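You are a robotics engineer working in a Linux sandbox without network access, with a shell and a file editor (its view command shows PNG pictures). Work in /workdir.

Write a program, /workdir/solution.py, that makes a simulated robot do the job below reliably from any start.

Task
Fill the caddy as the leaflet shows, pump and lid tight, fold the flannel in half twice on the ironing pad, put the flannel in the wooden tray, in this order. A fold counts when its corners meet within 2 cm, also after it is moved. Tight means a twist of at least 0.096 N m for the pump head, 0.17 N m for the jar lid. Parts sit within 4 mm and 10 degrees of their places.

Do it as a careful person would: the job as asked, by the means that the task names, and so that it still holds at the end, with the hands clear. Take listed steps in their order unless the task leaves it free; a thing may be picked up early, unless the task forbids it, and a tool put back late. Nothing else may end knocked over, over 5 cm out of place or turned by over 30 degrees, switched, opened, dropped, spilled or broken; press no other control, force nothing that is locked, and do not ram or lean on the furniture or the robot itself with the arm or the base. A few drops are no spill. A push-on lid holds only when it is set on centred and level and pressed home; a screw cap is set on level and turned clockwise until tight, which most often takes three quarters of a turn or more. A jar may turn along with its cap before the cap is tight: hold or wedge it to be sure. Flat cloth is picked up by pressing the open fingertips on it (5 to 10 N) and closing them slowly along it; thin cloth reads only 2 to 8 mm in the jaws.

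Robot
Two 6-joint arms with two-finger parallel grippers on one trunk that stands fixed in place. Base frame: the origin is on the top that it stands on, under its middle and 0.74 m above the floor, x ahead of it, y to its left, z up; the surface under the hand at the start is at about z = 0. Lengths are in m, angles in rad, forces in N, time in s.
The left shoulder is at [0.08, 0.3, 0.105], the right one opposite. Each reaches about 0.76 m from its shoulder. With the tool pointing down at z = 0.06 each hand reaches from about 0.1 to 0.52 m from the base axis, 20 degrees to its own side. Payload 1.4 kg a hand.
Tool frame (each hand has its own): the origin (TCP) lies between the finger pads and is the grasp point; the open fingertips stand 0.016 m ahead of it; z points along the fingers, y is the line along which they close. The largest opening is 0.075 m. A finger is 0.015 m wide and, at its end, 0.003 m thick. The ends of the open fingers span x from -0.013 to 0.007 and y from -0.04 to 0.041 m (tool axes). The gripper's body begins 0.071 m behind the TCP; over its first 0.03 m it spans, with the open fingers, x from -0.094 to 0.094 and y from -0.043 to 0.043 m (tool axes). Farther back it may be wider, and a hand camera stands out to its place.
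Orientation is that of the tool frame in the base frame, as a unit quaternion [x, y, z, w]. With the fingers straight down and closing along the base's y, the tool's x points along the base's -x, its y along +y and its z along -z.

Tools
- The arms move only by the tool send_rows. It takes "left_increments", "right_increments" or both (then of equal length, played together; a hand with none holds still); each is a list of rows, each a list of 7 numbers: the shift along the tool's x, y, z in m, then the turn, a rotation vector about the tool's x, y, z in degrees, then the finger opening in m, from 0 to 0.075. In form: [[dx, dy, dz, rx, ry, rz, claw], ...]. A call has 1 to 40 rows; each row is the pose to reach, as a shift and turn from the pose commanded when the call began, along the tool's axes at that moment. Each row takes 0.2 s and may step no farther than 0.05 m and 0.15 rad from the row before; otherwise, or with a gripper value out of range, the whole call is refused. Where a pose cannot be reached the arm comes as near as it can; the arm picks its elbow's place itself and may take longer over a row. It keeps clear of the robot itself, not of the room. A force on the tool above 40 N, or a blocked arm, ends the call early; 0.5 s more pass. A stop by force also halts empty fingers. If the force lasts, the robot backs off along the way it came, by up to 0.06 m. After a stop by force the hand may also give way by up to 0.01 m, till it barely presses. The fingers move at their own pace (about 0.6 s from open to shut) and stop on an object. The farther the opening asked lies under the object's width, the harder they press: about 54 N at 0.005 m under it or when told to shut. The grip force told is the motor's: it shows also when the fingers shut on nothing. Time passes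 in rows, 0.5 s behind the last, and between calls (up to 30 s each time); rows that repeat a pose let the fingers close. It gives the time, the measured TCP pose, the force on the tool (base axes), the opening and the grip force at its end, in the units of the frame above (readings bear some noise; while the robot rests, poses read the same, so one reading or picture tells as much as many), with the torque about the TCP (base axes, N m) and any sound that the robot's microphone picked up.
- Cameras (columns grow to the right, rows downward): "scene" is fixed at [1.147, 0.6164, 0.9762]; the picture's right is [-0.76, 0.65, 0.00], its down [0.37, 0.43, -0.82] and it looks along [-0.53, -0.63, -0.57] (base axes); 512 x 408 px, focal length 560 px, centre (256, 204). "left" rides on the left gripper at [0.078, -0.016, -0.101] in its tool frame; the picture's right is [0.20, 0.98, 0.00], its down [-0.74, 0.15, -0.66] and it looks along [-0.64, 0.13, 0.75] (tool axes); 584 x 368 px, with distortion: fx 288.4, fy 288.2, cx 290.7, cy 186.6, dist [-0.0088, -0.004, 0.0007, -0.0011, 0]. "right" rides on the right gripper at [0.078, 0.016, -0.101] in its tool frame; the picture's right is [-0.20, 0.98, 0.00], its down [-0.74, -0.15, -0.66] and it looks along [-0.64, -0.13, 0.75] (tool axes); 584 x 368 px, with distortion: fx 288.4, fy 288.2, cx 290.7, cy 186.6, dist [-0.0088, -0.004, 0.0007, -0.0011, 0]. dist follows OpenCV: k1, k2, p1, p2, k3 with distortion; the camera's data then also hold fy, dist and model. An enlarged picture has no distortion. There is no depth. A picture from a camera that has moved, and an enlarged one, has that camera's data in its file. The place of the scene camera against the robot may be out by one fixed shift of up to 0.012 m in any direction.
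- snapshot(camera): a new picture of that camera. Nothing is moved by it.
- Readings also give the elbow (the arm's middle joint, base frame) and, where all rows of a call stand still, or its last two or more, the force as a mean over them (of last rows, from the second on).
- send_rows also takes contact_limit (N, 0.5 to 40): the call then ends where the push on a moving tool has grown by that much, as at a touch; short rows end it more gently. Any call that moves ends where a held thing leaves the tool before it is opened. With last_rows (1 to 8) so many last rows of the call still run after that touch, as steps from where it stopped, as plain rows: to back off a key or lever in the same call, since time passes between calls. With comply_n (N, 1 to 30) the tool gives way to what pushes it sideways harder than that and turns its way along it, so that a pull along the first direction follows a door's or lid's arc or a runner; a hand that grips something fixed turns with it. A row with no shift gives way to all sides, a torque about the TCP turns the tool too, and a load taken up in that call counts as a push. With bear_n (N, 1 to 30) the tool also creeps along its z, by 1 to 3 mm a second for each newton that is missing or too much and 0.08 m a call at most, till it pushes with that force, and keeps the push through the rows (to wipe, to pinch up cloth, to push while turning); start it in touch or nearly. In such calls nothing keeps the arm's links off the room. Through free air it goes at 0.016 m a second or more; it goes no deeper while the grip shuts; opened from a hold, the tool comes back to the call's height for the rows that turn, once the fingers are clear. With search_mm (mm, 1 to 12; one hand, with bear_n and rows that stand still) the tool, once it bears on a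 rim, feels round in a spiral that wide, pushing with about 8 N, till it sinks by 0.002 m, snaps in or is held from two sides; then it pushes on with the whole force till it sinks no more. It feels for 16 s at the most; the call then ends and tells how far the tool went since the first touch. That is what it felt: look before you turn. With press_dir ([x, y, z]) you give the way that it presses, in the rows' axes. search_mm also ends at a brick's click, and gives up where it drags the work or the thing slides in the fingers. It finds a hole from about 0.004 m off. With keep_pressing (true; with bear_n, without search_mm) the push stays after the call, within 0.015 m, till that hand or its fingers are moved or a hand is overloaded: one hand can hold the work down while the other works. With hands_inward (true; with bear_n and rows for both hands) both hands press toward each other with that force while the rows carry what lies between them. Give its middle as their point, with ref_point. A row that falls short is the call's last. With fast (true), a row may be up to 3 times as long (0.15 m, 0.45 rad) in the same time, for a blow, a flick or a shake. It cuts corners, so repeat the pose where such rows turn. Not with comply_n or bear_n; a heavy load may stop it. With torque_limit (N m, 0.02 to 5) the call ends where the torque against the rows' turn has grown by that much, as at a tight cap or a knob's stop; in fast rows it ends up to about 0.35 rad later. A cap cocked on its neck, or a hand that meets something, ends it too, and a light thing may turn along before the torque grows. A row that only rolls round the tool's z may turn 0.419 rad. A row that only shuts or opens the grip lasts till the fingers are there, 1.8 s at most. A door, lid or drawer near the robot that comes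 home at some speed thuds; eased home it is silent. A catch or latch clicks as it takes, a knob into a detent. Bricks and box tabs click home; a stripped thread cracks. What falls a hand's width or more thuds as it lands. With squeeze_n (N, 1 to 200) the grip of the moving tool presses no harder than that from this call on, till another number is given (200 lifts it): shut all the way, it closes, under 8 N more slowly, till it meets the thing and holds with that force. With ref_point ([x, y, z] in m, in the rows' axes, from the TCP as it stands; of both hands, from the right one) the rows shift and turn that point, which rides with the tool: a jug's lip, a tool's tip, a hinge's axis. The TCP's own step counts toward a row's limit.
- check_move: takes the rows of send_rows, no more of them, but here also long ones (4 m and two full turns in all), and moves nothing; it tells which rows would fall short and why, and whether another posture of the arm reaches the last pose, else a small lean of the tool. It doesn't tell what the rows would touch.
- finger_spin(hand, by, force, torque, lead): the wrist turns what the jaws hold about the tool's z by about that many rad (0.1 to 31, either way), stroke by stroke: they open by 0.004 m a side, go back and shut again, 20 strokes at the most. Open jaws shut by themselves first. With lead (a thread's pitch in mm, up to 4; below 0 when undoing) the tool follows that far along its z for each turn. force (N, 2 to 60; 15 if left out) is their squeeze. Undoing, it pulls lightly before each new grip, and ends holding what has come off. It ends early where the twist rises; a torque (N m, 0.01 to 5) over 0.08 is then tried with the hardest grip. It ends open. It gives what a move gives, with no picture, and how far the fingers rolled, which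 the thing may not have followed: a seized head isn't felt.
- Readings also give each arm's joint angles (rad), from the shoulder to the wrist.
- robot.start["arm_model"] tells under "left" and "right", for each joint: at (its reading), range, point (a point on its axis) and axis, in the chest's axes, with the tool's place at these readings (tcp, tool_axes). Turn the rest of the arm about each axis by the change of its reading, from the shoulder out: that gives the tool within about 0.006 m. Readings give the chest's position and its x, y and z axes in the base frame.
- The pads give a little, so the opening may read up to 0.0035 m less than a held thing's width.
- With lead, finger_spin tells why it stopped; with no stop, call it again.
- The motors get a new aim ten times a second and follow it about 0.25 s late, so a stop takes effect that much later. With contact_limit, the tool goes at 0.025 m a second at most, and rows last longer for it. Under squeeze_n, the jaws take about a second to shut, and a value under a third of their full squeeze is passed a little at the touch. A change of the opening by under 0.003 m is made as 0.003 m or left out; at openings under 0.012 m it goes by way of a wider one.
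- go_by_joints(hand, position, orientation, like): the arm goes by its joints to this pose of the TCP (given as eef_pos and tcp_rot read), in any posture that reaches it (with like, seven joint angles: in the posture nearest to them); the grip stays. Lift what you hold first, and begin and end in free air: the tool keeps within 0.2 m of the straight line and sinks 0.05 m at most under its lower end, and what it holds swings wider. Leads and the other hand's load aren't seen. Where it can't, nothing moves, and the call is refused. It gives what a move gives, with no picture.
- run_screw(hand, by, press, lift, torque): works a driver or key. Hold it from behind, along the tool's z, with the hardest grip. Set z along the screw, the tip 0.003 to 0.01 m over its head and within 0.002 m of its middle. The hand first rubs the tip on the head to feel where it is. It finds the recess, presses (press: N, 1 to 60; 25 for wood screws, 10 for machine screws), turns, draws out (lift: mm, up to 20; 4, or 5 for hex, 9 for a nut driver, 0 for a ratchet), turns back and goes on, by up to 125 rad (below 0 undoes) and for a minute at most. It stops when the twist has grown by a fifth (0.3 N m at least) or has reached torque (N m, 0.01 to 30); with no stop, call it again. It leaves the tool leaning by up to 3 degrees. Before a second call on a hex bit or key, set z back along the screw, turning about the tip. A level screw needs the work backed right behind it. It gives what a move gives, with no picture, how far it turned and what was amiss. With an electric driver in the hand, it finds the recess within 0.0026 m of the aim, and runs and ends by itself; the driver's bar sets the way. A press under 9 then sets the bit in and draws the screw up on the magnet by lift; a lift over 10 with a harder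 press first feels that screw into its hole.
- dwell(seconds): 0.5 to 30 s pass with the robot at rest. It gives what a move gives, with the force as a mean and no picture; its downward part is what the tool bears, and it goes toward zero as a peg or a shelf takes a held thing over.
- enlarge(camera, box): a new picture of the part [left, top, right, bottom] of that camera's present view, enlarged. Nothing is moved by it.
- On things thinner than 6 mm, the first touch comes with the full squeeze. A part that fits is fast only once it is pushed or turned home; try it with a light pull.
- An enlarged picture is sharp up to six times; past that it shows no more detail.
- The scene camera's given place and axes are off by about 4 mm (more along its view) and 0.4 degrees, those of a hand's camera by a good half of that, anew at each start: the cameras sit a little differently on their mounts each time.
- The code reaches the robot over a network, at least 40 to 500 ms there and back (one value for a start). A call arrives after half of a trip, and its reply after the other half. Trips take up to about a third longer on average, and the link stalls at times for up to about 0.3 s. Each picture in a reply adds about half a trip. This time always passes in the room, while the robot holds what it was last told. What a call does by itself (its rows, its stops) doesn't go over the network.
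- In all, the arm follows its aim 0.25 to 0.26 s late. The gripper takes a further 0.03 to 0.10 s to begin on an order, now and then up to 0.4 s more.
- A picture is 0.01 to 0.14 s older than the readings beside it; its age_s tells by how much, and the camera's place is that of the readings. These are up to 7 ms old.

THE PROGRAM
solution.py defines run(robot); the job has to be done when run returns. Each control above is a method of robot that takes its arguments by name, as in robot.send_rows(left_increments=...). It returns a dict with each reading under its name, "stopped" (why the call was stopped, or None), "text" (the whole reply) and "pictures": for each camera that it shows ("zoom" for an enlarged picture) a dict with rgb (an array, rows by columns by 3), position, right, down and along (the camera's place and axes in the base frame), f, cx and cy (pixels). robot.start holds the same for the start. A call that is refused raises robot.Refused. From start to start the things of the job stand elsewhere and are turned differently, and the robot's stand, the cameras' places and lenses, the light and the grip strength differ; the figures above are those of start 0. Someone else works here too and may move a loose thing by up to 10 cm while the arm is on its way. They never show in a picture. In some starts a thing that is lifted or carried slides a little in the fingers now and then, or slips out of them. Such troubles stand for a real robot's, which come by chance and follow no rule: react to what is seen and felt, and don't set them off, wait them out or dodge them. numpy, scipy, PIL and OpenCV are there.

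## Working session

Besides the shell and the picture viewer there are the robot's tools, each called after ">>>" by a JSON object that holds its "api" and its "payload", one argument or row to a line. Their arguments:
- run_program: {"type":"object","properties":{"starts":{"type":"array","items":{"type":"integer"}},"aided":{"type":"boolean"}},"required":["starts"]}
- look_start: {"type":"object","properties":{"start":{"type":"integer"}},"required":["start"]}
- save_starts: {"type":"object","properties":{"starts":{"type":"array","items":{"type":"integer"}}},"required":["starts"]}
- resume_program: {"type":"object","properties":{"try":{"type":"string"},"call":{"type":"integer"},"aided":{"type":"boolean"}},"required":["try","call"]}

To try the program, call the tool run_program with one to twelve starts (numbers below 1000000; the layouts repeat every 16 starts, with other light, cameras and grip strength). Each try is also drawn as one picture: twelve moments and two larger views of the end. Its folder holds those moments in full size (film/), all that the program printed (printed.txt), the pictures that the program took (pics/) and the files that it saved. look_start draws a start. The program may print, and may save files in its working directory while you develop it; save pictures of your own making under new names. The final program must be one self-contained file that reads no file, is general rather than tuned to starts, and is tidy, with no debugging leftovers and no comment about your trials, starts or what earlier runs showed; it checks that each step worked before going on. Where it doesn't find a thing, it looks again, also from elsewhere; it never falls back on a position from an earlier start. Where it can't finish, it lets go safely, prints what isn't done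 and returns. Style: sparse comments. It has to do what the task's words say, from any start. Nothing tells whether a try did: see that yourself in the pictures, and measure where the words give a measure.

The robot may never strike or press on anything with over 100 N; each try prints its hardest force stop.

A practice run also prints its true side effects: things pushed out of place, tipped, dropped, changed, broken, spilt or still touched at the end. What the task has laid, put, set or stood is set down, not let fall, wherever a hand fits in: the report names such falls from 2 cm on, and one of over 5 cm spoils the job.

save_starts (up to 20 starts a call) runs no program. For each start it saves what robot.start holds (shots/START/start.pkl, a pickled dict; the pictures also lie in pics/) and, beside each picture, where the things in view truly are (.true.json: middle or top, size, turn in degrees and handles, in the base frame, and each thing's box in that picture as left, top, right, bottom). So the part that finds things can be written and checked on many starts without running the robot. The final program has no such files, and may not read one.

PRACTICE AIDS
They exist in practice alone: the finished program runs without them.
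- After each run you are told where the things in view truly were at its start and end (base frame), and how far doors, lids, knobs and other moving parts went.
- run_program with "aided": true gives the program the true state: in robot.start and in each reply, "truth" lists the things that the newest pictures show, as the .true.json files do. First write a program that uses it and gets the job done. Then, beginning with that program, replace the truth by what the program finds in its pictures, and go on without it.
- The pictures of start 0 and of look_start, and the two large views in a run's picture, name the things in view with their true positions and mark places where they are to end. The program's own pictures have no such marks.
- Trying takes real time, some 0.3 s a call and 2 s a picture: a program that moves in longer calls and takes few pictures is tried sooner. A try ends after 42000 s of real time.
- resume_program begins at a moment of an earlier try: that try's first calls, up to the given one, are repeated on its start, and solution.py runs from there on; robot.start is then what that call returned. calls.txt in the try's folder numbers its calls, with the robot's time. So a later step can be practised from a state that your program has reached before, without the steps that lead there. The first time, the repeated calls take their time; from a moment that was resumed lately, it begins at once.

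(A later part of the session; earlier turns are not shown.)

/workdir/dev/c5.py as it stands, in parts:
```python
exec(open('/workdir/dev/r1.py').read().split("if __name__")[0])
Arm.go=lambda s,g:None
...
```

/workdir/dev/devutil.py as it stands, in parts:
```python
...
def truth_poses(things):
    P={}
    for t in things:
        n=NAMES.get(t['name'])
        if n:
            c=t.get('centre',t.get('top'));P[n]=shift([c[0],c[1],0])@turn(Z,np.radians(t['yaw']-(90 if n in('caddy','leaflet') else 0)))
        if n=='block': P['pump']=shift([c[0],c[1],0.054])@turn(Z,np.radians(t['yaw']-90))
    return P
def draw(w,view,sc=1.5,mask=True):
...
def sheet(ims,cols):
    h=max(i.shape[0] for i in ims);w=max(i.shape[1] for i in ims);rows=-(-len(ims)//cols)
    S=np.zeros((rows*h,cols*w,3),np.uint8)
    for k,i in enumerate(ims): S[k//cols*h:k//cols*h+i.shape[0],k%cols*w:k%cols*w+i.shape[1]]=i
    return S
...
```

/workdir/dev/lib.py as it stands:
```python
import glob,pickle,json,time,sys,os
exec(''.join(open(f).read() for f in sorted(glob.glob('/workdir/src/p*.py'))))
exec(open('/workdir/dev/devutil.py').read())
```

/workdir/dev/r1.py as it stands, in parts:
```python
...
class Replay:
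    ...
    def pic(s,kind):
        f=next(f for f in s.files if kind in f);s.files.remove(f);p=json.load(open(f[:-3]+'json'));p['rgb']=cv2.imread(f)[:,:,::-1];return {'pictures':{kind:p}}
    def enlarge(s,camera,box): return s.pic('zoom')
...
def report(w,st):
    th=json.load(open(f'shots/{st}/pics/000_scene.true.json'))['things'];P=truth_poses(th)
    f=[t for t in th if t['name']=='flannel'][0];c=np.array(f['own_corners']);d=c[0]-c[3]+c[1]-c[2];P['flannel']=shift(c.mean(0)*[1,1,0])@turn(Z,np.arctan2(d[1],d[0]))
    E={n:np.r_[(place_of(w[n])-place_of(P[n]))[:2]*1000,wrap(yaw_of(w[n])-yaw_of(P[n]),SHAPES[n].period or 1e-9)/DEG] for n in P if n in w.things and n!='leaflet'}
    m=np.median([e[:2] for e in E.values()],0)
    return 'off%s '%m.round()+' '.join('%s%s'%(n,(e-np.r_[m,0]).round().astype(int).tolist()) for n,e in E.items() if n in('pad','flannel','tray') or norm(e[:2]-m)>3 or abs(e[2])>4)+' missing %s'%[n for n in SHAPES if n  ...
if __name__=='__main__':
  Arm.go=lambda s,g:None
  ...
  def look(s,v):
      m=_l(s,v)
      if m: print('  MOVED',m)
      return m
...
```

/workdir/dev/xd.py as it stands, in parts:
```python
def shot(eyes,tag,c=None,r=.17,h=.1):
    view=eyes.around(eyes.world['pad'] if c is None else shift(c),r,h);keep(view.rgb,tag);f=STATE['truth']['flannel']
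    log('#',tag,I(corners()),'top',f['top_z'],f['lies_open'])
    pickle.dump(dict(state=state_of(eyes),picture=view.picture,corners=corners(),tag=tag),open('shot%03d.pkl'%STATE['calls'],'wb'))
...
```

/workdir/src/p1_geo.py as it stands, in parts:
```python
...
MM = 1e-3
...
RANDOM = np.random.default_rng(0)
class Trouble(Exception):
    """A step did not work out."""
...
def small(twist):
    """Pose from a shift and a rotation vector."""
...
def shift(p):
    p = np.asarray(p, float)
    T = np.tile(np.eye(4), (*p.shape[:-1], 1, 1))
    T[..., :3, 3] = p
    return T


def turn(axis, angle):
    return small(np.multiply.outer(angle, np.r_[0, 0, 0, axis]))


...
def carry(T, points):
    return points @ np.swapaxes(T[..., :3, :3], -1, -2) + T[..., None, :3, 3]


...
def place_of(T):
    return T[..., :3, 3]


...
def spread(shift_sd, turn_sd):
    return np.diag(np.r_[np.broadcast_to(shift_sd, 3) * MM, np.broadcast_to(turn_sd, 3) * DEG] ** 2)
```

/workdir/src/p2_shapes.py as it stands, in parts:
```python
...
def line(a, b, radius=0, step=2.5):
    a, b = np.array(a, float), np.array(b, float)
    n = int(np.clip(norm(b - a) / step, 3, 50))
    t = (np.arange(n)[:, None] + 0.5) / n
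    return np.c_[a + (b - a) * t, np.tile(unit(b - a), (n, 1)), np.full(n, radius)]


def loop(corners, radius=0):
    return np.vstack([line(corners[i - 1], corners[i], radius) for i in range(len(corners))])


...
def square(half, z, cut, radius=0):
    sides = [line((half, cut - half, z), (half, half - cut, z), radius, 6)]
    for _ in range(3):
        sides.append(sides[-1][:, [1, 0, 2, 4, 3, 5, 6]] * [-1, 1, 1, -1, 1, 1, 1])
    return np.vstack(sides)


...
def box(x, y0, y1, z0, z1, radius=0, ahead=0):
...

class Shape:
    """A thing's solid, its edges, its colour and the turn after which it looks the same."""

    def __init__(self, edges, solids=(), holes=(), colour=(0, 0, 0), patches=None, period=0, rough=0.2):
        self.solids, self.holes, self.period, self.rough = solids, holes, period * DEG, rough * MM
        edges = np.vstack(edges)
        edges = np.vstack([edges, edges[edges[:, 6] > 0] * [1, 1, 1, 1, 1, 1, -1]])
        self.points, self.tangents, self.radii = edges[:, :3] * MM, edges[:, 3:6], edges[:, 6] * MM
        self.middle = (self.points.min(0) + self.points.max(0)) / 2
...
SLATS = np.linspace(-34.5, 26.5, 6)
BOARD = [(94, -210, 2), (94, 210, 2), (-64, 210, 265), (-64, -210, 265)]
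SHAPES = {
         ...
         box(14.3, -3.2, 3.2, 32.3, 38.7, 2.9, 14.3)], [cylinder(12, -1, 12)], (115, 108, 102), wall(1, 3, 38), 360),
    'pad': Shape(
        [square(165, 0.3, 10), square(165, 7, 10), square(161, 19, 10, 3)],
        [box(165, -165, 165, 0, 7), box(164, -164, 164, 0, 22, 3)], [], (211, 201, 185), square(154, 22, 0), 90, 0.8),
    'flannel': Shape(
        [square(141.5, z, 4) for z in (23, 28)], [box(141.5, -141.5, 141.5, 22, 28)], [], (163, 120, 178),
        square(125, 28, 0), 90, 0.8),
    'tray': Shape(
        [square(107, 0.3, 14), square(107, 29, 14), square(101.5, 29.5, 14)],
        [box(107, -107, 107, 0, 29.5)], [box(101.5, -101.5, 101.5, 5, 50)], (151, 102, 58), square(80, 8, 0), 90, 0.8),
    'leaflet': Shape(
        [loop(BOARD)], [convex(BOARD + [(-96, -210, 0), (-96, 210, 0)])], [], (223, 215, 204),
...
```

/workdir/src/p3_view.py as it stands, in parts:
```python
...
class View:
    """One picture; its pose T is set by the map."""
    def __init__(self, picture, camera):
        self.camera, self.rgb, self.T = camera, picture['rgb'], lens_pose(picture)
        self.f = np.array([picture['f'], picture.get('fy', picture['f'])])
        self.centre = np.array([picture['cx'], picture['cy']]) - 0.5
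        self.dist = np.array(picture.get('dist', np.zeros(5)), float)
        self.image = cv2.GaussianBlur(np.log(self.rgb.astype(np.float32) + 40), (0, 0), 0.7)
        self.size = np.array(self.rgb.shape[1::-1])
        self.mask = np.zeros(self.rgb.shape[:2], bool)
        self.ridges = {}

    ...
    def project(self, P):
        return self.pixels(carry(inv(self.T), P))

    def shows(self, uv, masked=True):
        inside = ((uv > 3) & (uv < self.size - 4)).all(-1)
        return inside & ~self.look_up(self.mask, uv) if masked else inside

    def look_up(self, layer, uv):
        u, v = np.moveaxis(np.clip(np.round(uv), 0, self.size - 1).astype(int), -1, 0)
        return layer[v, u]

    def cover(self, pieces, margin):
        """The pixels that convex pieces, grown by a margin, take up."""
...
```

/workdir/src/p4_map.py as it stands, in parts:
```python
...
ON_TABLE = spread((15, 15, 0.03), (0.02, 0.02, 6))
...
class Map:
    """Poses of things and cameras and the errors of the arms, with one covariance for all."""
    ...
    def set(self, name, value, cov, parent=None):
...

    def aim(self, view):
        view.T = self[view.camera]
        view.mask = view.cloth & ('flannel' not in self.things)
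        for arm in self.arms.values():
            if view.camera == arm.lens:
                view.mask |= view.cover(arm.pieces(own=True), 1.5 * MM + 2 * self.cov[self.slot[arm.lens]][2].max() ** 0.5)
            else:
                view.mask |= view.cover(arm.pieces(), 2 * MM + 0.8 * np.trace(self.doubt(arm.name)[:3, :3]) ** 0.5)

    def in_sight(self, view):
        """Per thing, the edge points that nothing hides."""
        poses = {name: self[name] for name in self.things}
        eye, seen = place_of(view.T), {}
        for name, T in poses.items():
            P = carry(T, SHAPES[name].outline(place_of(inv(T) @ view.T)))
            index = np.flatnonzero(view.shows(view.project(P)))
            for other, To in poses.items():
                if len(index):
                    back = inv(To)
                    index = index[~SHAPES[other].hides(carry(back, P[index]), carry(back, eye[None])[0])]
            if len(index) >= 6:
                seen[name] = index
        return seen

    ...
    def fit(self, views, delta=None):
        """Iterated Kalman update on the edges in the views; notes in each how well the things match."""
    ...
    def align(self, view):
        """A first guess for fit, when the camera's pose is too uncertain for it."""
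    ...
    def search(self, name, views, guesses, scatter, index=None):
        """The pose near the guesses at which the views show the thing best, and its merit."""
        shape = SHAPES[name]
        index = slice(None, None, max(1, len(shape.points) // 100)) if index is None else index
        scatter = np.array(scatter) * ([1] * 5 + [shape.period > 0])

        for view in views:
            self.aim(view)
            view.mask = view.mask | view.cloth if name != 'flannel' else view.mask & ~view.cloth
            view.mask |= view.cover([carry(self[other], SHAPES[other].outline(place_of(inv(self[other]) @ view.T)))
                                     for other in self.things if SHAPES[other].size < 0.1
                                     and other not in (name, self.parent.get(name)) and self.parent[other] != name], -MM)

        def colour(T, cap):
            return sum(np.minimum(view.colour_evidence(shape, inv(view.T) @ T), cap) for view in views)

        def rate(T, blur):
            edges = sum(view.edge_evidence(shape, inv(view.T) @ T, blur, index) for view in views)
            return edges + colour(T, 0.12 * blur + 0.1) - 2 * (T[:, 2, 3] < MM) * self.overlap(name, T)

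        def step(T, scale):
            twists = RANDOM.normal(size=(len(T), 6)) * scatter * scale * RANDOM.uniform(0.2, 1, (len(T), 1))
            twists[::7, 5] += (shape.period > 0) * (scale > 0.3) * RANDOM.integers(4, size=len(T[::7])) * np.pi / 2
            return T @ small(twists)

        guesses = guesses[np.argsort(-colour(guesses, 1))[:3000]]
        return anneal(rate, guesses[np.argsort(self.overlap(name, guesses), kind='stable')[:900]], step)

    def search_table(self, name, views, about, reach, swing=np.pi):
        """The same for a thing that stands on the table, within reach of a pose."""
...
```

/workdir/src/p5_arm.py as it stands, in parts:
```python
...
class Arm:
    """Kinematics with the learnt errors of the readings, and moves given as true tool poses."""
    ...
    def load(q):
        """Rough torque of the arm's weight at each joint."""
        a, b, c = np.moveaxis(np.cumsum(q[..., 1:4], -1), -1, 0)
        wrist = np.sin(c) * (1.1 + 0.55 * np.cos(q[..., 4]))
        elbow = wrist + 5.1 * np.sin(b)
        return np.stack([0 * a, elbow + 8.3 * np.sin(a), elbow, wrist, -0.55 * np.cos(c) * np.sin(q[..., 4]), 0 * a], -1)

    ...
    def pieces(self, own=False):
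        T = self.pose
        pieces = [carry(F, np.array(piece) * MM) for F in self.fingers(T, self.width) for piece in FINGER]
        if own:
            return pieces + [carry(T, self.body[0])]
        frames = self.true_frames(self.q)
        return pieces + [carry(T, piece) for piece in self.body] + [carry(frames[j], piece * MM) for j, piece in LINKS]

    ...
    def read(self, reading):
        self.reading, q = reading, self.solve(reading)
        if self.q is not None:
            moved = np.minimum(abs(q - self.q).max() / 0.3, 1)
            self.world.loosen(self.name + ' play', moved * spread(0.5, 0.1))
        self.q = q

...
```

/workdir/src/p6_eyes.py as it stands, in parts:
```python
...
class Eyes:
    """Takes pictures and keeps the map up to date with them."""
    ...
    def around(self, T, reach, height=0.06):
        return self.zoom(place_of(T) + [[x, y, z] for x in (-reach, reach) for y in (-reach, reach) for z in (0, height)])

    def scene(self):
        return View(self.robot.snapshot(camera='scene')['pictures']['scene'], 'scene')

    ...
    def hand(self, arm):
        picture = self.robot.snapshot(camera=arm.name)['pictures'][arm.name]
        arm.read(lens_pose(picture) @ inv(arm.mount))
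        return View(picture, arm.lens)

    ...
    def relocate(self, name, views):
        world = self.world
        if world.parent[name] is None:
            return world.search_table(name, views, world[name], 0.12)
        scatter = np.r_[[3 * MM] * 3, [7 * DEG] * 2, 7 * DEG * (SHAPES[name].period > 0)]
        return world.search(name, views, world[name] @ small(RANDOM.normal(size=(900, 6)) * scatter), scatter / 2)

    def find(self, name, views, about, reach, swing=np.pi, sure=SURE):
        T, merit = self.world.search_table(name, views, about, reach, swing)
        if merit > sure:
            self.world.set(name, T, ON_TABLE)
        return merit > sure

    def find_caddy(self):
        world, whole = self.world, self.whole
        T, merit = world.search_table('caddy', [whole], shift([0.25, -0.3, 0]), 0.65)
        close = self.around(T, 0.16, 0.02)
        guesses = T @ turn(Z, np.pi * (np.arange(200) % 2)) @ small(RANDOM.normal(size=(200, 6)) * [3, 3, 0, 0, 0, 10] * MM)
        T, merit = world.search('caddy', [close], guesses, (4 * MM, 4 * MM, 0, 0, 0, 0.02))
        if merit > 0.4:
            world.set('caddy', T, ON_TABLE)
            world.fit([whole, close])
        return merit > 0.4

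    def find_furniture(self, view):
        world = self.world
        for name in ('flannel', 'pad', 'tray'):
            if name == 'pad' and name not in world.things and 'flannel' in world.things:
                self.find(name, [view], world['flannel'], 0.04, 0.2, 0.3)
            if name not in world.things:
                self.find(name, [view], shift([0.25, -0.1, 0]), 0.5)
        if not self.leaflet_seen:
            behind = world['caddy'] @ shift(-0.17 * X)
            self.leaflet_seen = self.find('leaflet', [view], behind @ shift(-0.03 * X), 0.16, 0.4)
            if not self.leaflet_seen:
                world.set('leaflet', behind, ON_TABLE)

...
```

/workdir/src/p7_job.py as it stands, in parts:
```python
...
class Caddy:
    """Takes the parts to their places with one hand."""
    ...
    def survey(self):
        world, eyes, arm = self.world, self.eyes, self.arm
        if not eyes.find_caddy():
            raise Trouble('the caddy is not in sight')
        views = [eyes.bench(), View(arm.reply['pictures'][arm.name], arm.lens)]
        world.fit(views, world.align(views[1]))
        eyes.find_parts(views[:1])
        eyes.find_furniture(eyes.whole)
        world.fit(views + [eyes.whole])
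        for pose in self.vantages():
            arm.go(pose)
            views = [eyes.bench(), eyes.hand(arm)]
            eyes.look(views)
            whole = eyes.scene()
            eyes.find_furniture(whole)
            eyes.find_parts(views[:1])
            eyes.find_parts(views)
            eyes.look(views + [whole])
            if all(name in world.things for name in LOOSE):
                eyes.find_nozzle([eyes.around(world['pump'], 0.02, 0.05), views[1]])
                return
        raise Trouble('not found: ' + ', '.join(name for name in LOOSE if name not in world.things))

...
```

View /workdir/dev/v.png

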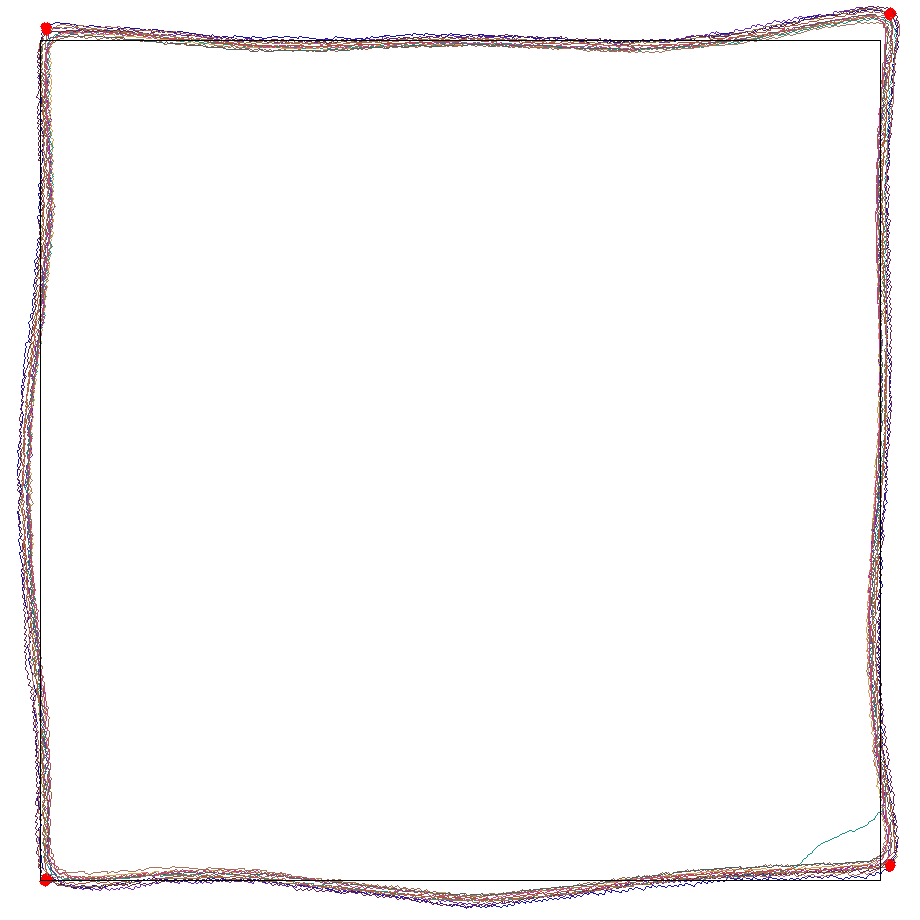

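```bash
cd /workdir; python - <<'E'
import pickle,numpy as np
A=pickle.load(open('/tmp/outl.pkl','rb'))
st=np.arange(-120,121,30)
for k in range(4):
    a=k*np.pi/2;R=np.array([[np.cos(a),np.sin(a)],[-np.sin(a),np.cos(a)]])
    rows=[]
    for P in A:
        Q=P@R.T;rows.append([np.median(Q[(abs(Q[:,1]-s)<5)&(Q[:,0]>110),0]) for s in st])
    print(k,(np.nanmedian(rows,0)-140).round(1).tolist())
E
```

```text
0 [5.7, 0.2, -2.3, -1.5, -0.6, -1.5, -2.1, 0.3, 2.9]
1 [-2.0, -2.9, -1.0, 2.0, 3.9, 3.7, 1.6, -0.9, -1.6]
2 [-0.1, -1.6, -0.2, 3.6, 6.3, 4.7, 0.7, -1.9, -3.1]
3 [2.4, -1.1, -2.6, -1.5, 0.3, 1.2, 0.6, 0.1, 1.6]
```

```bash
cd /workdir; cat runs/0[12]*/log.txt | grep send_rows | sed 's/.* g[0-9]* //' | grep -v '^ *$' | sed 's/[-0-9.]\+/N/g' | cut -c1-260 | sort | uniq -c | sort -rn | head -30
```

```text
    252  stops so far: N
     36  right hand out of reach, approached as far as the arm can: row N (row N: the arm would meet the other arm; short by N m and N rad)
     22 stopped in row N (right hand): the held thing left the tool; the commanded pose is now the measured one stopped in row N (right hand): the held thing left the tool; the commanded pose is now the measured one
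     21  right hand out of reach, approached as far as the arm can: row N (row N: joint N at its end (N is at the shoulder); short by N m and N rad)
     12 stopped in row N (left hand): the arm was blocked (arm near the other arm); the commanded pose is now the measured one stops so far: N | stopped in row N (left hand): the arm was blocked (arm near the other arm); the commanded pose is now the measured one
     11  right hand out of reach, approached as far as the arm can: row N (row N: the arm would meet the robot's body; short by N m and N rad)
     10  left hand out of reach, approached as far as the arm can: row N (row N: the arm would meet the other arm; short by N m and N rad)
      6     r=arms[N]NrobotNsend_rows(**{aNname+'_increments':x for a,x in zip(arms,rows)},**o)
      5 stopped in row N (right hand): the held thing left the tool; the commanded pose is now the measured one stops so far: N | stopped in row N (right hand): the held thing left the tool; the commanded pose is now the measured one
      5 stopped in row N (left hand): the held thing left the tool; the commanded pose is now the measured one stopped in row N (left hand): the held thing left the tool; the commanded pose is now the measured one
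      4  left hand out of reach, approached as far as the arm can: row N (row N: the arm would meet the other arm; short by N m and N rad) | stops so far: N
      4  left hand out of reach, approached as far as the arm can: row N (row N: the arm would meet the other arm; short by N m and N rad) | right hand out of reach, approached as far as the arm can: row N (row N: the arm would meet the other arm; short by N m and N r
      3  left hand out of reach, approached as far as the arm can: row N (row N: the arm can't take that pose from this posture; short by N m and N rad)
      2 stopped in row N (left hand): the arm was blocked (arm near the other arm); the commanded pose is now the measured one left hand out of reach, approached as far as the arm can: row N (row N: the arm would meet the other arm; short by N m and N rad) | right han
      2  the right tool went since the first touch: [N, N, N]
      2  left hand out of reach, approached as far as the arm can: row N (row N: the arm would meet the robot's body; short by N m and N rad)
      1 stopped in row N (right hand): it sank and bears again, or is held from two sides; the commanded pose is now the measured one the right tool went since the first touch: [N, N, N] | stopped in row N (right hand): it sank and bears again, or is held from two sid
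      1  left hand out of reach, approached as far as the arm can: row N (row N: joint N at its end (N is at the shoulder); short by N m and N rad) | right hand out of reach, approached as far as the arm can: row N (row N: joint N at its end (N is at the shoulder); sh
```

```bash
cd /workdir; python - <<'E'
p='src/p2_shapes.py';s=open(p).read()
s=s.replace("""BOARD = [""","""CORNERS = np.array([(148.5, -143.5, 25), (144, 138, 25), (-140, 138.5, 25), (-135.5, -143.5, 25)])
HEMS = [(5.7, 0.2, -2.3, -1.5, -0.6, -1.5, -2.1, 0.3, 2.9), (-2, -2.9, -1, 2, 3.9, 3.7, 1.6, -0.9, -1.6),
        (-0.1, -1.6, -0.2, 3.6, 6.3, 4.7, 0.7, -1.9, -3.1), (2.4, -1.1, -2.6, -1.5, 0.3, 1.2, 0.6, 0.1, 1.6)]
SELVEDGE = [point for k, hem in enumerate(HEMS) for point in (
    CORNERS[k], *carry(turn(Z, k * np.pi / 2), np.c_[np.add(hem, 140), np.arange(-120, 121, 30), np.full(9, 25)]))]
BOARD = [""")
s=s.replace("""        [square(141.5, z, 4) for z in (23, 28)], [box(141.5, -141.5, 141.5, 22, 28)], [], (163, 120, 178),
        square(125, 28, 0), 90, 0.8),""","""        [loop(SELVEDGE)], [box(137, -137, 137, 22, 25)], [], (163, 120, 178), square(125, 28, 0), 360, 0.8),""")
open(p,'w').write(s)

p='src/p3_view.py';s=open(p).read()
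s=s.replace("""        self.mask = np.zeros(self.rgb.shape[:2], bool)
""","""        self.mask = self.covered = np.zeros(self.rgb.shape[:2], bool)
""")
s=s.replace("""    def shows(self, uv, masked=True):
        inside = ((uv > 3) & (uv < self.size - 4)).all(-1)
        return inside & ~self.look_up(self.mask, uv) if masked else inside
""","""    def shows(self, uv):
        return ((uv > 3) & (uv < self.size - 4)).all(-1) & ~self.look_up(self.mask, uv)
""")
open(p,'w').write(s)

p='src/p4_map.py';s=open(p).read()
a=s.index("    def aim(self, view):");b=s.index("    def in_sight(")
s=s[:a]+'''    def aim(self, view):
        """Gives the view its pose, and masks the arms and the flannel once that has no known shape."""
        view.T, view.covered = self[view.camera], False
        for arm in self.arms.values():
            own = view.camera == arm.lens
            doubt = 2 * self.cov[self.slot[arm.lens]][2].max() ** 0.5 if own else 0.8 * np.trace(self.doubt(arm.name)[:3, :3]) ** 0.5
            view.covered = view.covered | view.cover(arm.pieces(own), 2 * MM + doubt)
        view.mask = view.covered | view.cloth & ('flannel' not in self.things)

'''+s[b:]
s=s.replace("""            view.mask = view.mask | view.cloth if name != 'flannel' else view.mask & ~view.cloth
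""","""            view.mask = view.covered | view.cloth & (name != 'flannel')
""")
s=s.replace("""            twists[::7, 5] += (shape.period > 0) * (scale > 0.3) *""","""            twists[::7, 5] += (shape.period > 0) * (scale > 0.3) * (name != 'flannel') *""")
open(p,'w').write(s)

p='src/p6_eyes.py';s=open(p).read()
a=s.index("    def find_caddy(self):");b=s.index("        if not self.leaflet_seen:")
s=s[:a]+'''    def find_caddy(self):
        world = self.world
        for _ in range(5):
            T = world.search_table('caddy', [self.whole], shift([0.25, -0.3, 0]), 0.65)[0]
            close = self.around(T, 0.16, 0.02)
            guesses = T @ turn(Z, np.pi * (np.arange(200) % 2)) @ small(RANDOM.normal(size=(200, 6)) * [3, 3, 0, 0, 0, 10] * MM)
            T, merit = world.search('caddy', [close], guesses, (4 * MM, 4 * MM, 0, 0, 0, 0.02))
            if merit > 0.4:
                world.set('caddy', T, ON_TABLE)
                world.fit([self.whole, close])
                return
            self.whole = self.scene()
        raise Trouble('the caddy is not in sight')

    def find_furniture(self, view):
        world, anywhere = self.world, shift([0.25, -0.1, 0])
        if 'flannel' not in world.things:
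            self.find('flannel', [view], anywhere, 0.5, 0.5)
        if 'pad' not in world.things and 'flannel' in world.things:
            self.find('pad', [view], world['flannel'], 0.04, 0.2, 0.3)
        if 'tray' not in world.things:
            self.find('tray', [view], anywhere, 0.5)
'''+s[b:]
s=s.replace("""            return world.search_table(name, views, world[name], 0.12)
""","""            return world.search_table(name, views, world[name], 0.12, 0.5 if name == 'flannel' else np.pi)
""")
open(p,'w').write(s)
p='src/p7_job.py';s=open(p).read()
s=s.replace("""        if not eyes.find_caddy():
            raise Trouble('the caddy is not in sight')
""","""        eyes.find_caddy()
""")
open(p,'w').write(s)
E
grep -n "masked\|shows(" src/*.py | head; sed -i 's/P\[.flannel.\]=shift(c.mean(0)\*\[1,1,0\])@turn(Z,np.arctan2(d\[1\],d\[0\]))/P["flannel"]=shift(c.mean(0)*[1,1,0])@turn(Z,np.arctan2(d[1],d[0]))@shift(-CORNERS.mean(0)*[1,1,0]*MM)/' dev/r1.py
cat >> dev/r1.py <<'E'
E
sed -i 's/    def enlarge(s,camera,box): return s.pic(.zoom.)/    def enlarge(s,camera,box): return s.pic("zoom")/' dev/r1.py
(python dev/r1.py 0,1,2,3,5 > /tmp/a.txt 2>&1; python dev/r1.py 4 >> /tmp/a.txt 2>&1) & python dev/r1.py 6,7,8,9,10,11 > /tmp/b.txt 2>&1; wait; cat /tmp/a.txt /tmp/b.txt
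```

```text
src/p3_view.py:45:    def shows(self, uv):
src/p3_view.py:94:        shown = weights * self.shows(uv)
src/p3_view.py:103:        return inside - 0.7 * (self.shows(halo) * self.likeness(shape.colour, halo)).mean(-1)
src/p4_map.py:93:            index = np.flatnonzero(view.shows(view.project(P)))
0 10s off[-5.  7.] tealight[-3, -4, 0] pad[-4, 0, 0] tray[2, 5, -1] pump[0, 0, 51] flannel[1, 0, 0] missing []
1 10s off[-6.  0.] pad[-5, 0, 1] tray[1, -3, 0] flannel[-1, 0, 0] missing []
2 9s off[-1. -1.] pad[-1, 0, 0] tray[-1, -6, 0] pump[0, -1, -78] flannel[-1, 0, 0] missing []
  MOVED ['pad']
3 11s off[-3.  4.] tealight[-3, 2, 0] pad[1, 0, 0] tray[1, -3, 0] pump[-1, 0, -26] flannel[1, -1, 0] missing []
5 9s off[-5.  2.] pad[2, 19, 0] tray[4, -4, 1] pump[-1, 0, -64] flannel[2, 0, 0] missing []
  MOVED ['dish']
4 11s off[ 4. -3.] tealight[-5, 4, 0] dish[-344, -2, 23] pad[10, -8, 0] tray[3, 2, 0] pump[0, 0, -27] flannel[-3, 6, 0] missing []
6 10s off[-6. -3.] pad[-2, 1, 0] tray[1, -2, 0] pump[0, 0, -18] flannel[-1, 0, 0] missing []
7 9s off[-8. -3.] pad[-1, 1, 0] tray[3, -2, 0] pump[-1, -1, -18] flannel[0, 1, 0] missing []
  MOVED ['pad']
8 12s off[-1. -4.] tealight[-2, -4, 0] pad[0, 1, -1] tray[1, 3, 0] pump[-1, 0, 46] flannel[1, 0, 0] missing []
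9 10s off[3. 6.] pad[-5, 1, 1] tray[-3, -3, 1] flannel[-2, 1, 0] missing []
10 9s off[-2. -4.] tealight[-1, -3, 0] pad[-4, 1, -1] tray[1, 5, 0] pump[0, -1, 49] flannel[0, 1, 0] missing []
11 9s off[-10.   3.] pad[-1, 1, 1] tray[-1, -2, 1] flannel[-1, 0, 0] missing []
```

```bash
cd /workdir; cat > dev/r2.py <<'E'
exec(open('/workdir/dev/r1.py').read().split("if __name__")[0])
Arm.go=lambda s,g:None
ims=[]
for st in eval(sys.argv[1]+','):
    rb=Replay('027',st);w=Map();E=Eyes(rb,w);R,L=Arm(rb,'right',w),Arm(rb,'left',w)
    Caddy(w,E,R).survey();print(st,report(w,st));L.width=.067
    th=json.load(open(f'shots/{st}/pics/000_scene.true.json'))['things'];P=truth_poses(th)
    f=[t for t in th if t['name']=='flannel'][0];c=np.array(f['own_corners']);d=c[0]-c[3]+c[1]-c[2];F=shift(c.mean(0)*[1,1,0])@turn(Z,np.arctan2(d[1],d[0]))@shift(-CORNERS.mean(0)*[1,1,0]*MM)
    w.set('pad',w['flannel']@inv(F)@P['pad'],spread(.1,.1))
    vs=[E.hand(L),E.around(w['pad'],.19)];print(E.look(vs),report(w,st))
    ims+=[draw(w,vs[0],1.3),draw(w,vs[1],2.2)[200:880,60:1100]]
cv2.imwrite('dev/v.png',np.vstack([np.hstack([np.pad(a,((0,b.shape[0]-a.shape[0]),(0,0),(0,0))),b]) for a,b in zip(ims[::2],ims[1::2])]))
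E
python dev/r2.py 5,4
```

```text
5 off[-5.  2.] pad[2, 19, 0] tray[4, -4, 1] pump[-1, 0, -64] flannel[2, 0, 0] missing []
[] off[-8.  1.] pad[5, 1, 0] tray[8, -3, 1] pump[0, 1, -65] flannel[4, 0, -1] missing []Traceback (most recent call last):
  File "/workdir/dev/r2.py", line 6, in <module>
    Caddy(w,E,R).survey();print(st,report(w,st));L.width=.067
    ~~~~~~~~~~~~~~~~~~~^^
  File "<string>", line 1160, in survey
  File "<string>", line 998, in scene
  File "<string>", line 8, in snapshot
  File "<string>", line 6, in pic
StopIteration
```

View /workdir/dev/v.png

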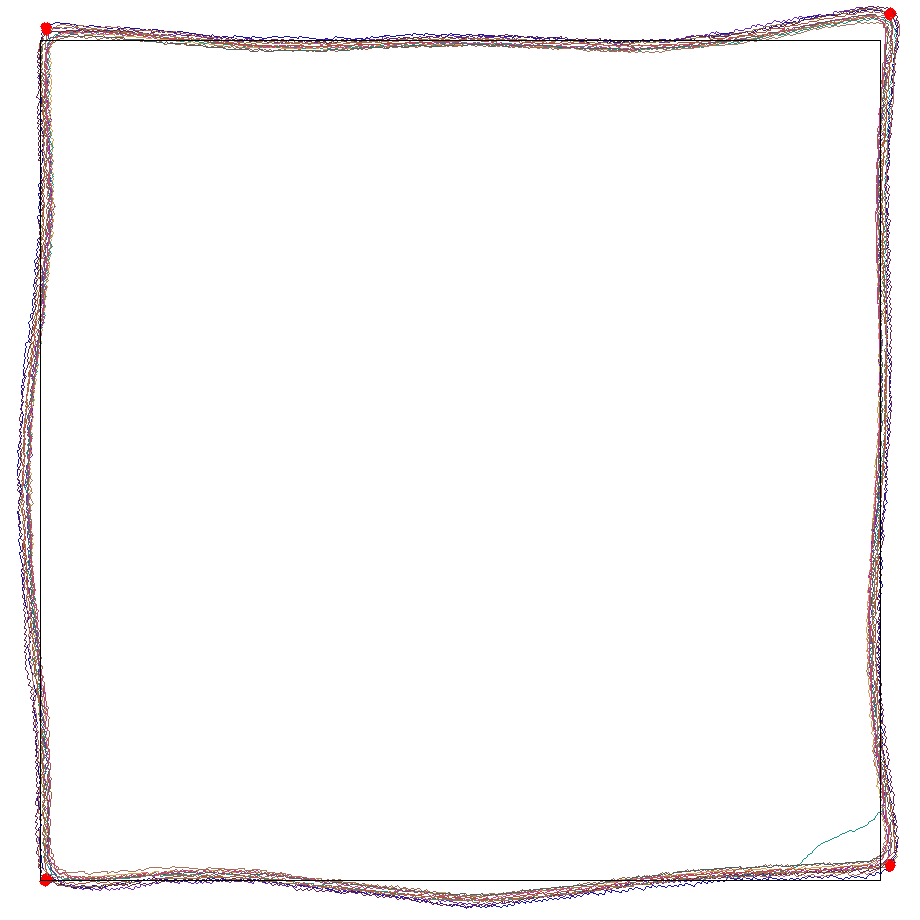

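```bash
cd /workdir; python - <<'E'
p='src/p6_eyes.py';s=open(p).read()
s=s.replace("""        for _ in range(5):
            T = world.search_table('caddy', [self.whole], shift([0.25, -0.3, 0]), 0.65)[0]""","""        for reach in (0.25, 0.25, 0.4, 0.4, 0.6, 0.6):
            T = world.search_table('caddy', [self.whole], shift([0.25, -0.55, 0]), reach)[0]""")
open(p,'w').write(s)
E
python dev/r2.py 5,4
```

```text
5 off[-5.  2.] pad[2, 1, 0] tray[4, -4, 1] pump[-1, 0, -64] flannel[2, 0, 0] missing []
[] off[-8.  1.] pad[5, 1, 0] tray[8, -3, 1] pump[0, 1, -64] flannel[4, 0, -1] missing []
4 off[ 4. -4.] tealight[-5, 4, 0] dish[-344, -2, 24] pad[10, -8, 0] tray[3, 2, 0] pump[0, 0, -27] flannel[-3, 6, 0] missing []
[] off[2. 1.] tealight[-5, 4, 0] dish[-344, -2, 24] pad[-2, 1, 0] tray[2, 2, -1] pump[0, 0, -27] flannel[-4, 6, 0] missing []
```

View /workdir/dev/v.png

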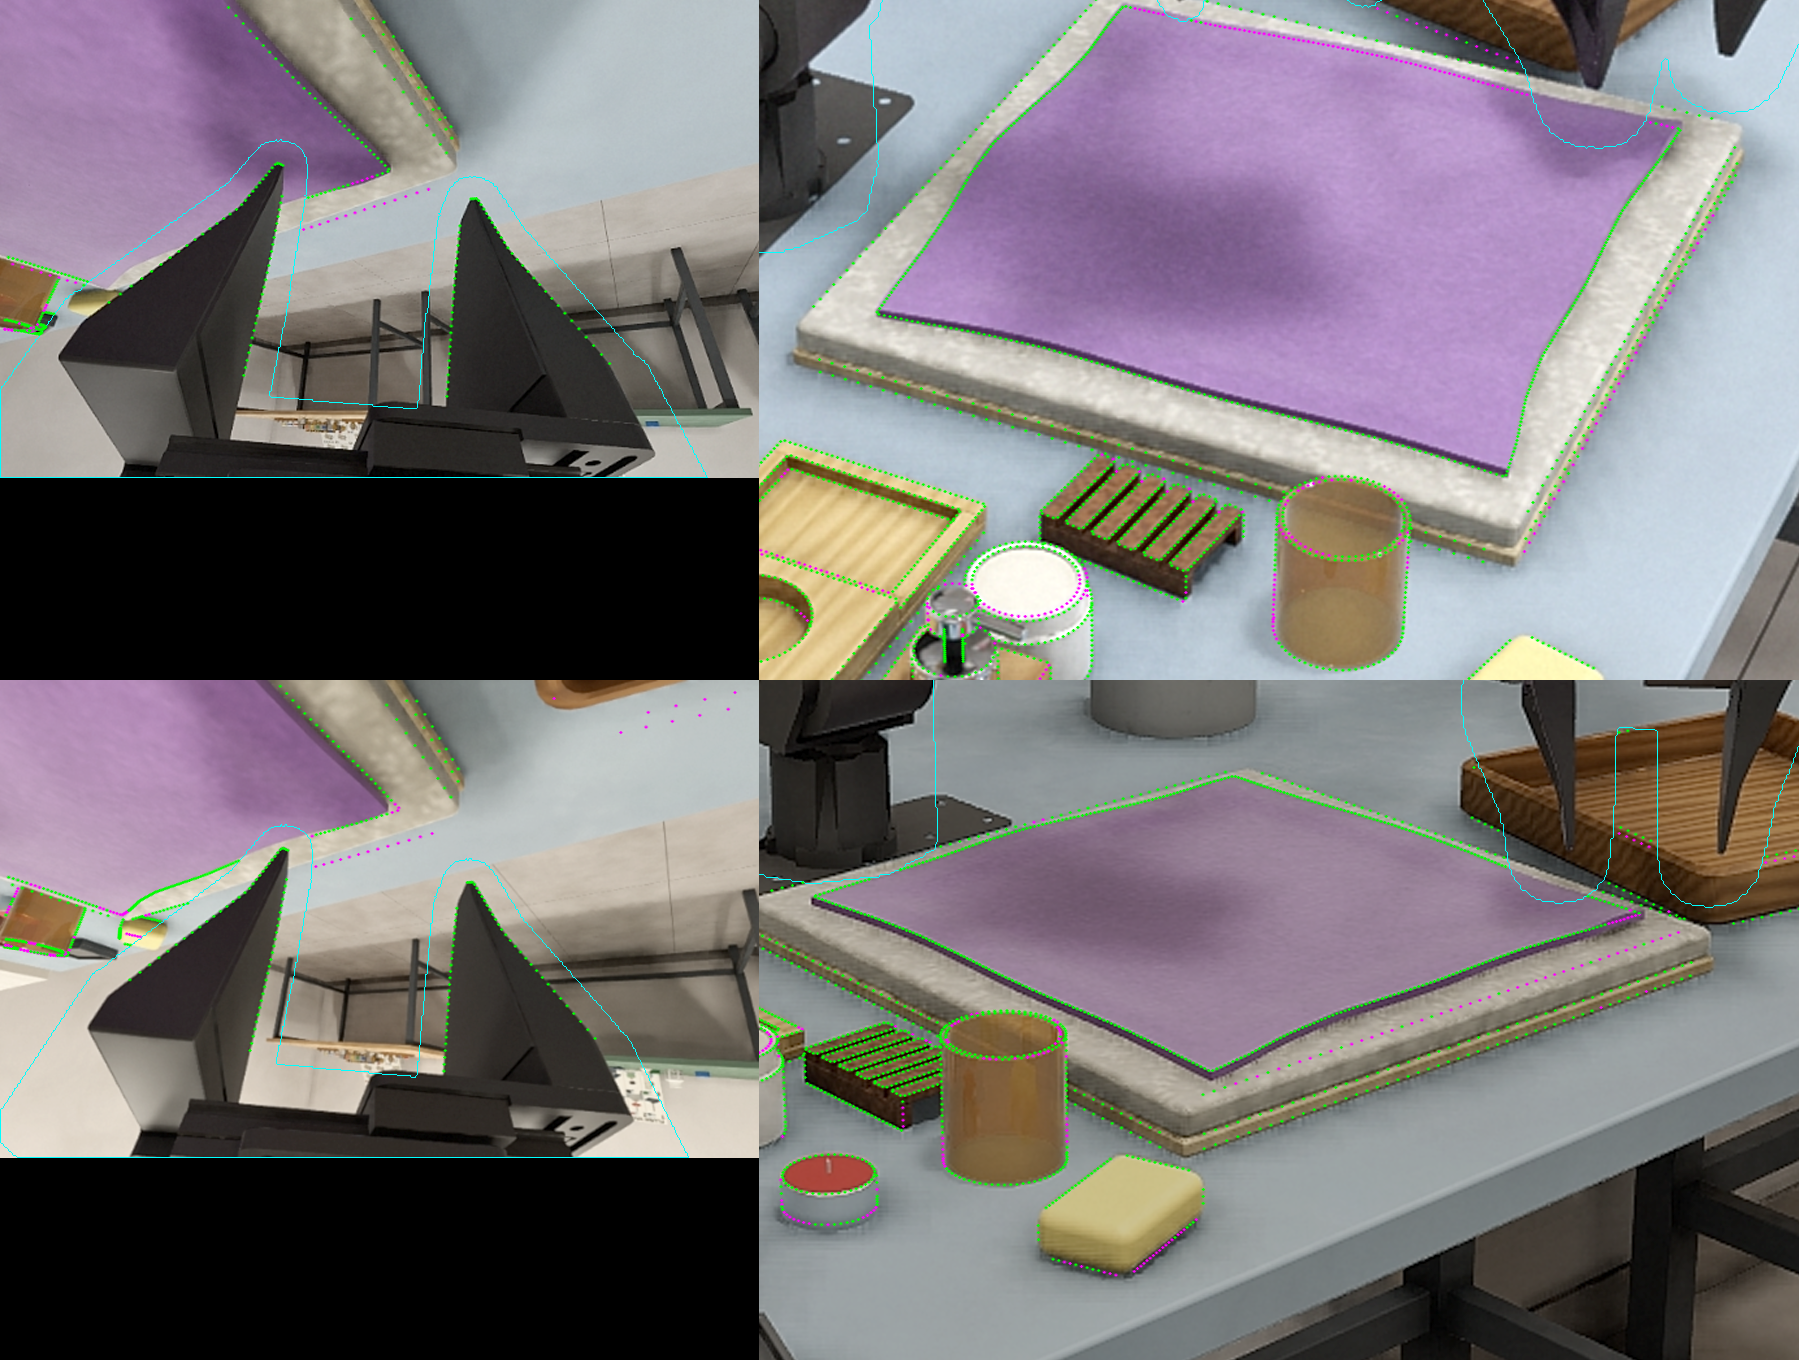

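```bash
cd /workdir; cat > dev/c6.py <<'E'
exec(open('/workdir/dev/r1.py').read().split("if __name__")[0])
rs,zs=np.arange(-12,8.1,.5),np.arange(-3,34.1,.5)
acc={k:np.zeros((len(zs),len(rs))) for k in [(n,f) for n in('pad','tray','flannel') for f in(0,1)]};cnt={k:0 for k in acc}
for st in range(12):
    rb=Replay('027',st);w=Map();E=Eyes(rb,w);R,L=Arm(rb,'right',w),Arm(rb,'left',w)
    th=json.load(open(f'shots/{st}/pics/000_scene.true.json'))['things'];P=truth_poses(th)
    f=[t for t in th if t['name']=='flannel'][0];c=np.array(f['own_corners']);d=c[0]-c[3]+c[1]-c[2];F=shift(c.mean(0)*[1,1,0])@turn(Z,np.arctan2(d[1],d[0]))@shift(-CORNERS.mean(0)*[1,1,0]*MM)
    for n,T in P.items():
        if n not in('pump','pad','tray','leaflet'): w.set(n,T,spread((.4,.4,.03),(.02,.02,.5)))
    vs=[View(rb.pic('zoom')['pictures']['zoom'],'scene') for _ in range(5)]
    w.fit(vs[:3],w.align(vs[1]));w.set('flannel',F,spread((.4,.4,.03),(.02,.02,.2)));w.fit([E.whole,vs[4]])
    S=shots=None
    tr=[pickle.load(open(g,'rb')) for g in sorted(glob.glob('runs/027_start%d/shot[0-9]*.pkl'%st))]
    for n,half,views in(('pad',163,[vs[4]]+[View(t['picture'],'scene') for t in tr if t['tag']=='fold1']),('tray',107,[View(t['picture'],'scene') for t in tr if t['tag']=='hung']),('flannel',140,[vs[4]])):
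      if n!='flannel' and n not in P: continue
      for v in views:
        v.T=w['scene'];g=np.sqrt(sum((cv2.Sobel(v.image,-1,*o)**2).sum(-1) for o in((1,0),(0,1))))/8
        for k in range(4):
            T=(F if n=='flannel' else P[n])@turn(Z,k*np.pi/2);front=int((place_of(v.T)-place_of(T))@T[:3,0]>.2);s=np.linspace(-.75,.75,40)*half
            if not front and (place_of(v.T)-place_of(T))@T[:3,0]>0: continue
            b=np.interp(s,np.arange(-120,121,30),HEMS[k]) if n=='flannel' else 0*s
            Q=np.stack(np.broadcast_arrays(half+rs[None,:,None]+b,s,zs[:,None,None]),-1)*MM
            uv=v.project(carry(T,Q.reshape(-1,3))).reshape(-1,40,2).astype(np.float32)
            a=np.median(cv2.remap(g,uv,None,cv2.INTER_LINEAR),1).reshape(len(zs),-1)
            acc[n,front]+=a/(a.max()+.02);cnt[n,front]+=1
ims=[]
for k,a in acc.items():
    im=cv2.applyColorMap(cv2.resize((255*(a/a.max())**2).astype(np.uint8)[::-1],None,fx=6,fy=6,interpolation=cv2.INTER_CUBIC),cv2.COLORMAP_JET)
    for r in range(-10,9,5): x=int((r+12)*12+3);cv2.line(im,(x,0),(x,999),(255,255,255),1);cv2.putText(im,str(r),(x,30),0,.45,(255,255,255))
    for z in range(0,34,5): y=int((34-z)*12+3);cv2.line(im,(0,y),(999,y),(255,255,255),1);cv2.putText(im,str(z),(0,y),0,.45,(255,255,255))
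    cv2.putText(im,str(k),(3,14),0,.5,(255,255,255));ims.append(np.pad(im,((0,0),(0,8),(0,0))))
cv2.imwrite('dev/v.png',np.hstack(ims))
E
python dev/c6.py
```

```text
(no output)
```

View /workdir/dev/v.png

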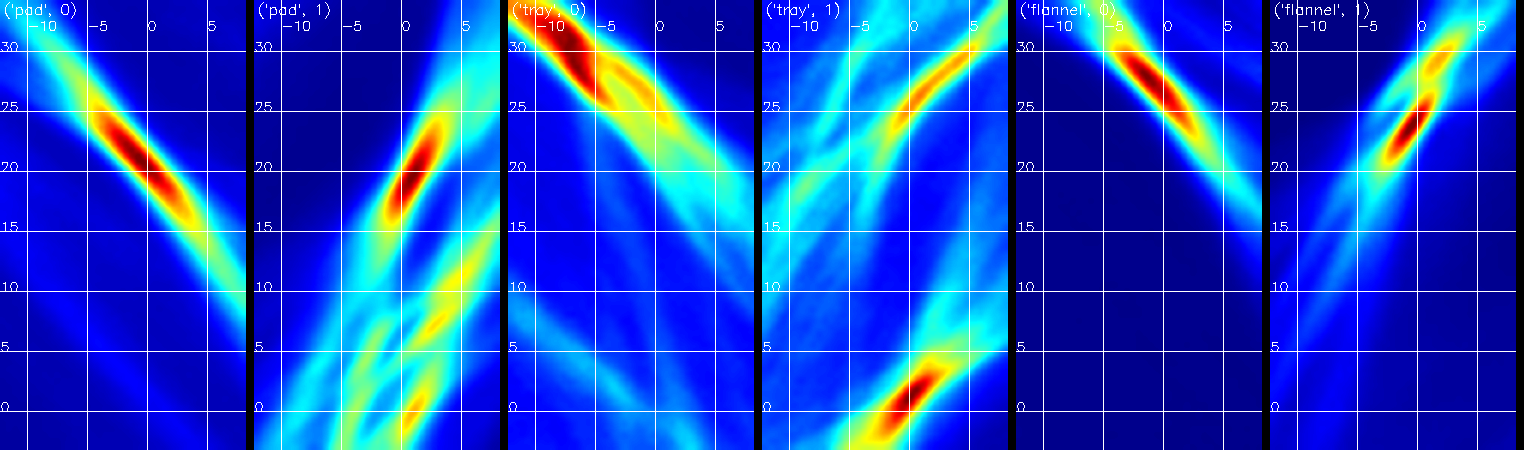

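```bash
cd /workdir; python - <<'E'
p='src/p2_shapes.py';s=open(p).read()
a=s.index("CORNERS = ");b=s.index("BOARD = [")
s=s[:a]+s[b:]
s=s.replace('''class Shape:''','''# The flannel's corners, counter-clockwise from far right, and how far out its wavy sides lie between them.
CORNERS = np.array([(148.5, -143.5, 0), (144, 138, 0), (-140, 138.5, 0), (-135.5, -143.5, 0)])
STATIONS = np.arange(-120, 121, 30)
HEMS = 139.4 + np.array([(5.7, 0.2, -2.3, -1.5, -0.6, -1.5, -2.1, 0.3, 2.9), (-2, -2.9, -1, 2, 3.9, 3.7, 1.6, -0.9, -1.6),
                         (-0.1, -1.6, -0.2, 3.6, 6.3, 4.7, 0.7, -1.9, -3.1), (2.4, -1.1, -2.6, -1.5, 0.3, 1.2, 0.6, 0.1, 1.6)])


def selvedge(z):
    sides = [[CORNERS[k], *carry(turn(Z, k * np.pi / 2), np.c_[hem, STATIONS, 0 * hem])] for k, hem in enumerate(HEMS)]
    return loop(np.vstack(sides) + z * Z)[::2]


def flat_cloth(P):
    x, y, z = np.moveaxis(P, -1, 0)
    sides = [out - np.interp(along, STATIONS, hem) for out, along, hem in zip((x, y, -x, -y), (y, -x, -y, x), HEMS)]
    return np.max(sides + [abs(z - 25.3) - 2], 0)


class Shape:''')
a=s.index("    'pad': Shape(");b=s.index("    'leaflet': Shape(")
s=s[:a]+'''    'pad': Shape(
        [square(164, 0, 10), square(164.5, 6, 10), square(163.3, 20, 10)],
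        [box(164.4, -164.4, 164.4, 0, 6), box(163.3, -163.3, 163.3, 0, 20), box(160, -160, 160, 0, 22)], [],
        (211, 201, 185), square(154, 22, 0), 90, 0.8),
    'flannel': Shape([selvedge(23.5), selvedge(27.3)], [flat_cloth], [], (163, 120, 178), square(125, 27, 0), 360, 0.8),
    'tray': Shape(
        [square(106.5, 0.3, 14), square(107.3, 26, 14), square(102, 26, 14)],
        [box(107, -107, 107, 0, 26)], [box(102, -102, 102, 5, 50)], (151, 102, 58), square(80, 8, 0), 90, 0.8),
'''+s[b:]
open(p,'w').write(s)
E
grep -o '"name": "wooden tray"[^}]*' shots/4/pics/000_scene.true.json | head -1; python - <<'E'
import json
for t in json.load(open('/workdir/shots/4/pics/000_scene.true.json'))['things']:
    if t['name'] in('wooden tray','red tealight','soap dish','pump head'): print(t)
E
cat > dev/r2.py <<'E'
exec(open('/workdir/dev/r1.py').read().split("if __name__")[0])
Arm.go=lambda s,g:None
ims=[]
_f=Eyes.find
def find(s,name,views,*a,**k):
    r=_f(s,name,views,*a,**k);print(name,r,place_of(s.world[name]) if r else '');return r
Eyes.find=find
_l=Eyes.look
def look(s,v):
    m=_l(s,v);print('MOVED',m)
    if not ims: ims.extend(draw(s.world,x,1.6) for x in v)
    return m
Eyes.look=look
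st=4;rb=Replay('027',st);w=Map();E=Eyes(rb,w);R,L=Arm(rb,'right',w),Arm(rb,'left',w)
Caddy(w,E,R).survey();print(st,report(w,st))
cv2.imwrite('dev/v.png',sheet(ims,2))
E
python dev/r2.py
```

```text
"name": "wooden tray", "top": [0.363, 0.072, 0.005], "size": [0.198, 0.198], "yaw": 78.0
{'name': 'red tealight', 'centre': [0.411, -0.562, 0.008], 'size': [0.038, 0.038, 0.016], 'yaw': 96.0, 'tilt': 0, 'foot_top_z': [0.0, 0.016], 'box': [203, 263, 220, 276]}
{'name': 'soap dish', 'centre': [0.501, -0.695, 0.008], 'size': [0.055, 0.079, 0.016], 'yaw': 161.0, 'tilt': 0, 'foot_top_z': [0.0, 0.016], 'box': [161, 291, 208, 317]}
{'name': 'pump head', 'centre': [0.339, -0.631, 0.051], 'size': [0.031, 0.044, 0.087], 'yaw': 87.0, 'tilt': 0, 'foot_top_z': [0.007, 0.094], 'box': [158, 230, 172, 251]}
{'name': 'wooden tray', 'top': [0.363, 0.072, 0.005], 'size': [0.198, 0.198], 'yaw': 78.0}
bottle True [ 0.3334 -0.7419  0.    ]
lid True [ 0.4161 -0.7729  0.    ]
dish True [ 0.1535 -0.5638  0.    ]
rest True [ 0.3407 -0.4741  0.    ]
holder True [ 0.4196 -0.6499  0.    ]
tealight True [ 0.4088 -0.5609  0.    ]
jar True [ 0.3281 -0.5541  0.    ]
soap True [ 0.5107 -0.4957  0.    ]
block True [ 0.3355 -0.6323  0.    ]
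shade True [ 0.4244 -0.4827  0.    ]
flannel True [ 0.3159 -0.2564  0.    ]
pad True [ 0.3223 -0.261   0.    ]
tray True [0.3684 0.0739 0.    ]
leaflet True [ 0.0257 -0.6694  0.    ]
MOVED ['dish']
MOVED []
4 off[ 3. -3.] tealight[-5, 4, 0] dish[-344, -1, 23] pad[2, 0, 0] tray[1, 4, 0] pump[0, 0, -27] flannel[1, 1, 0] missing []
```

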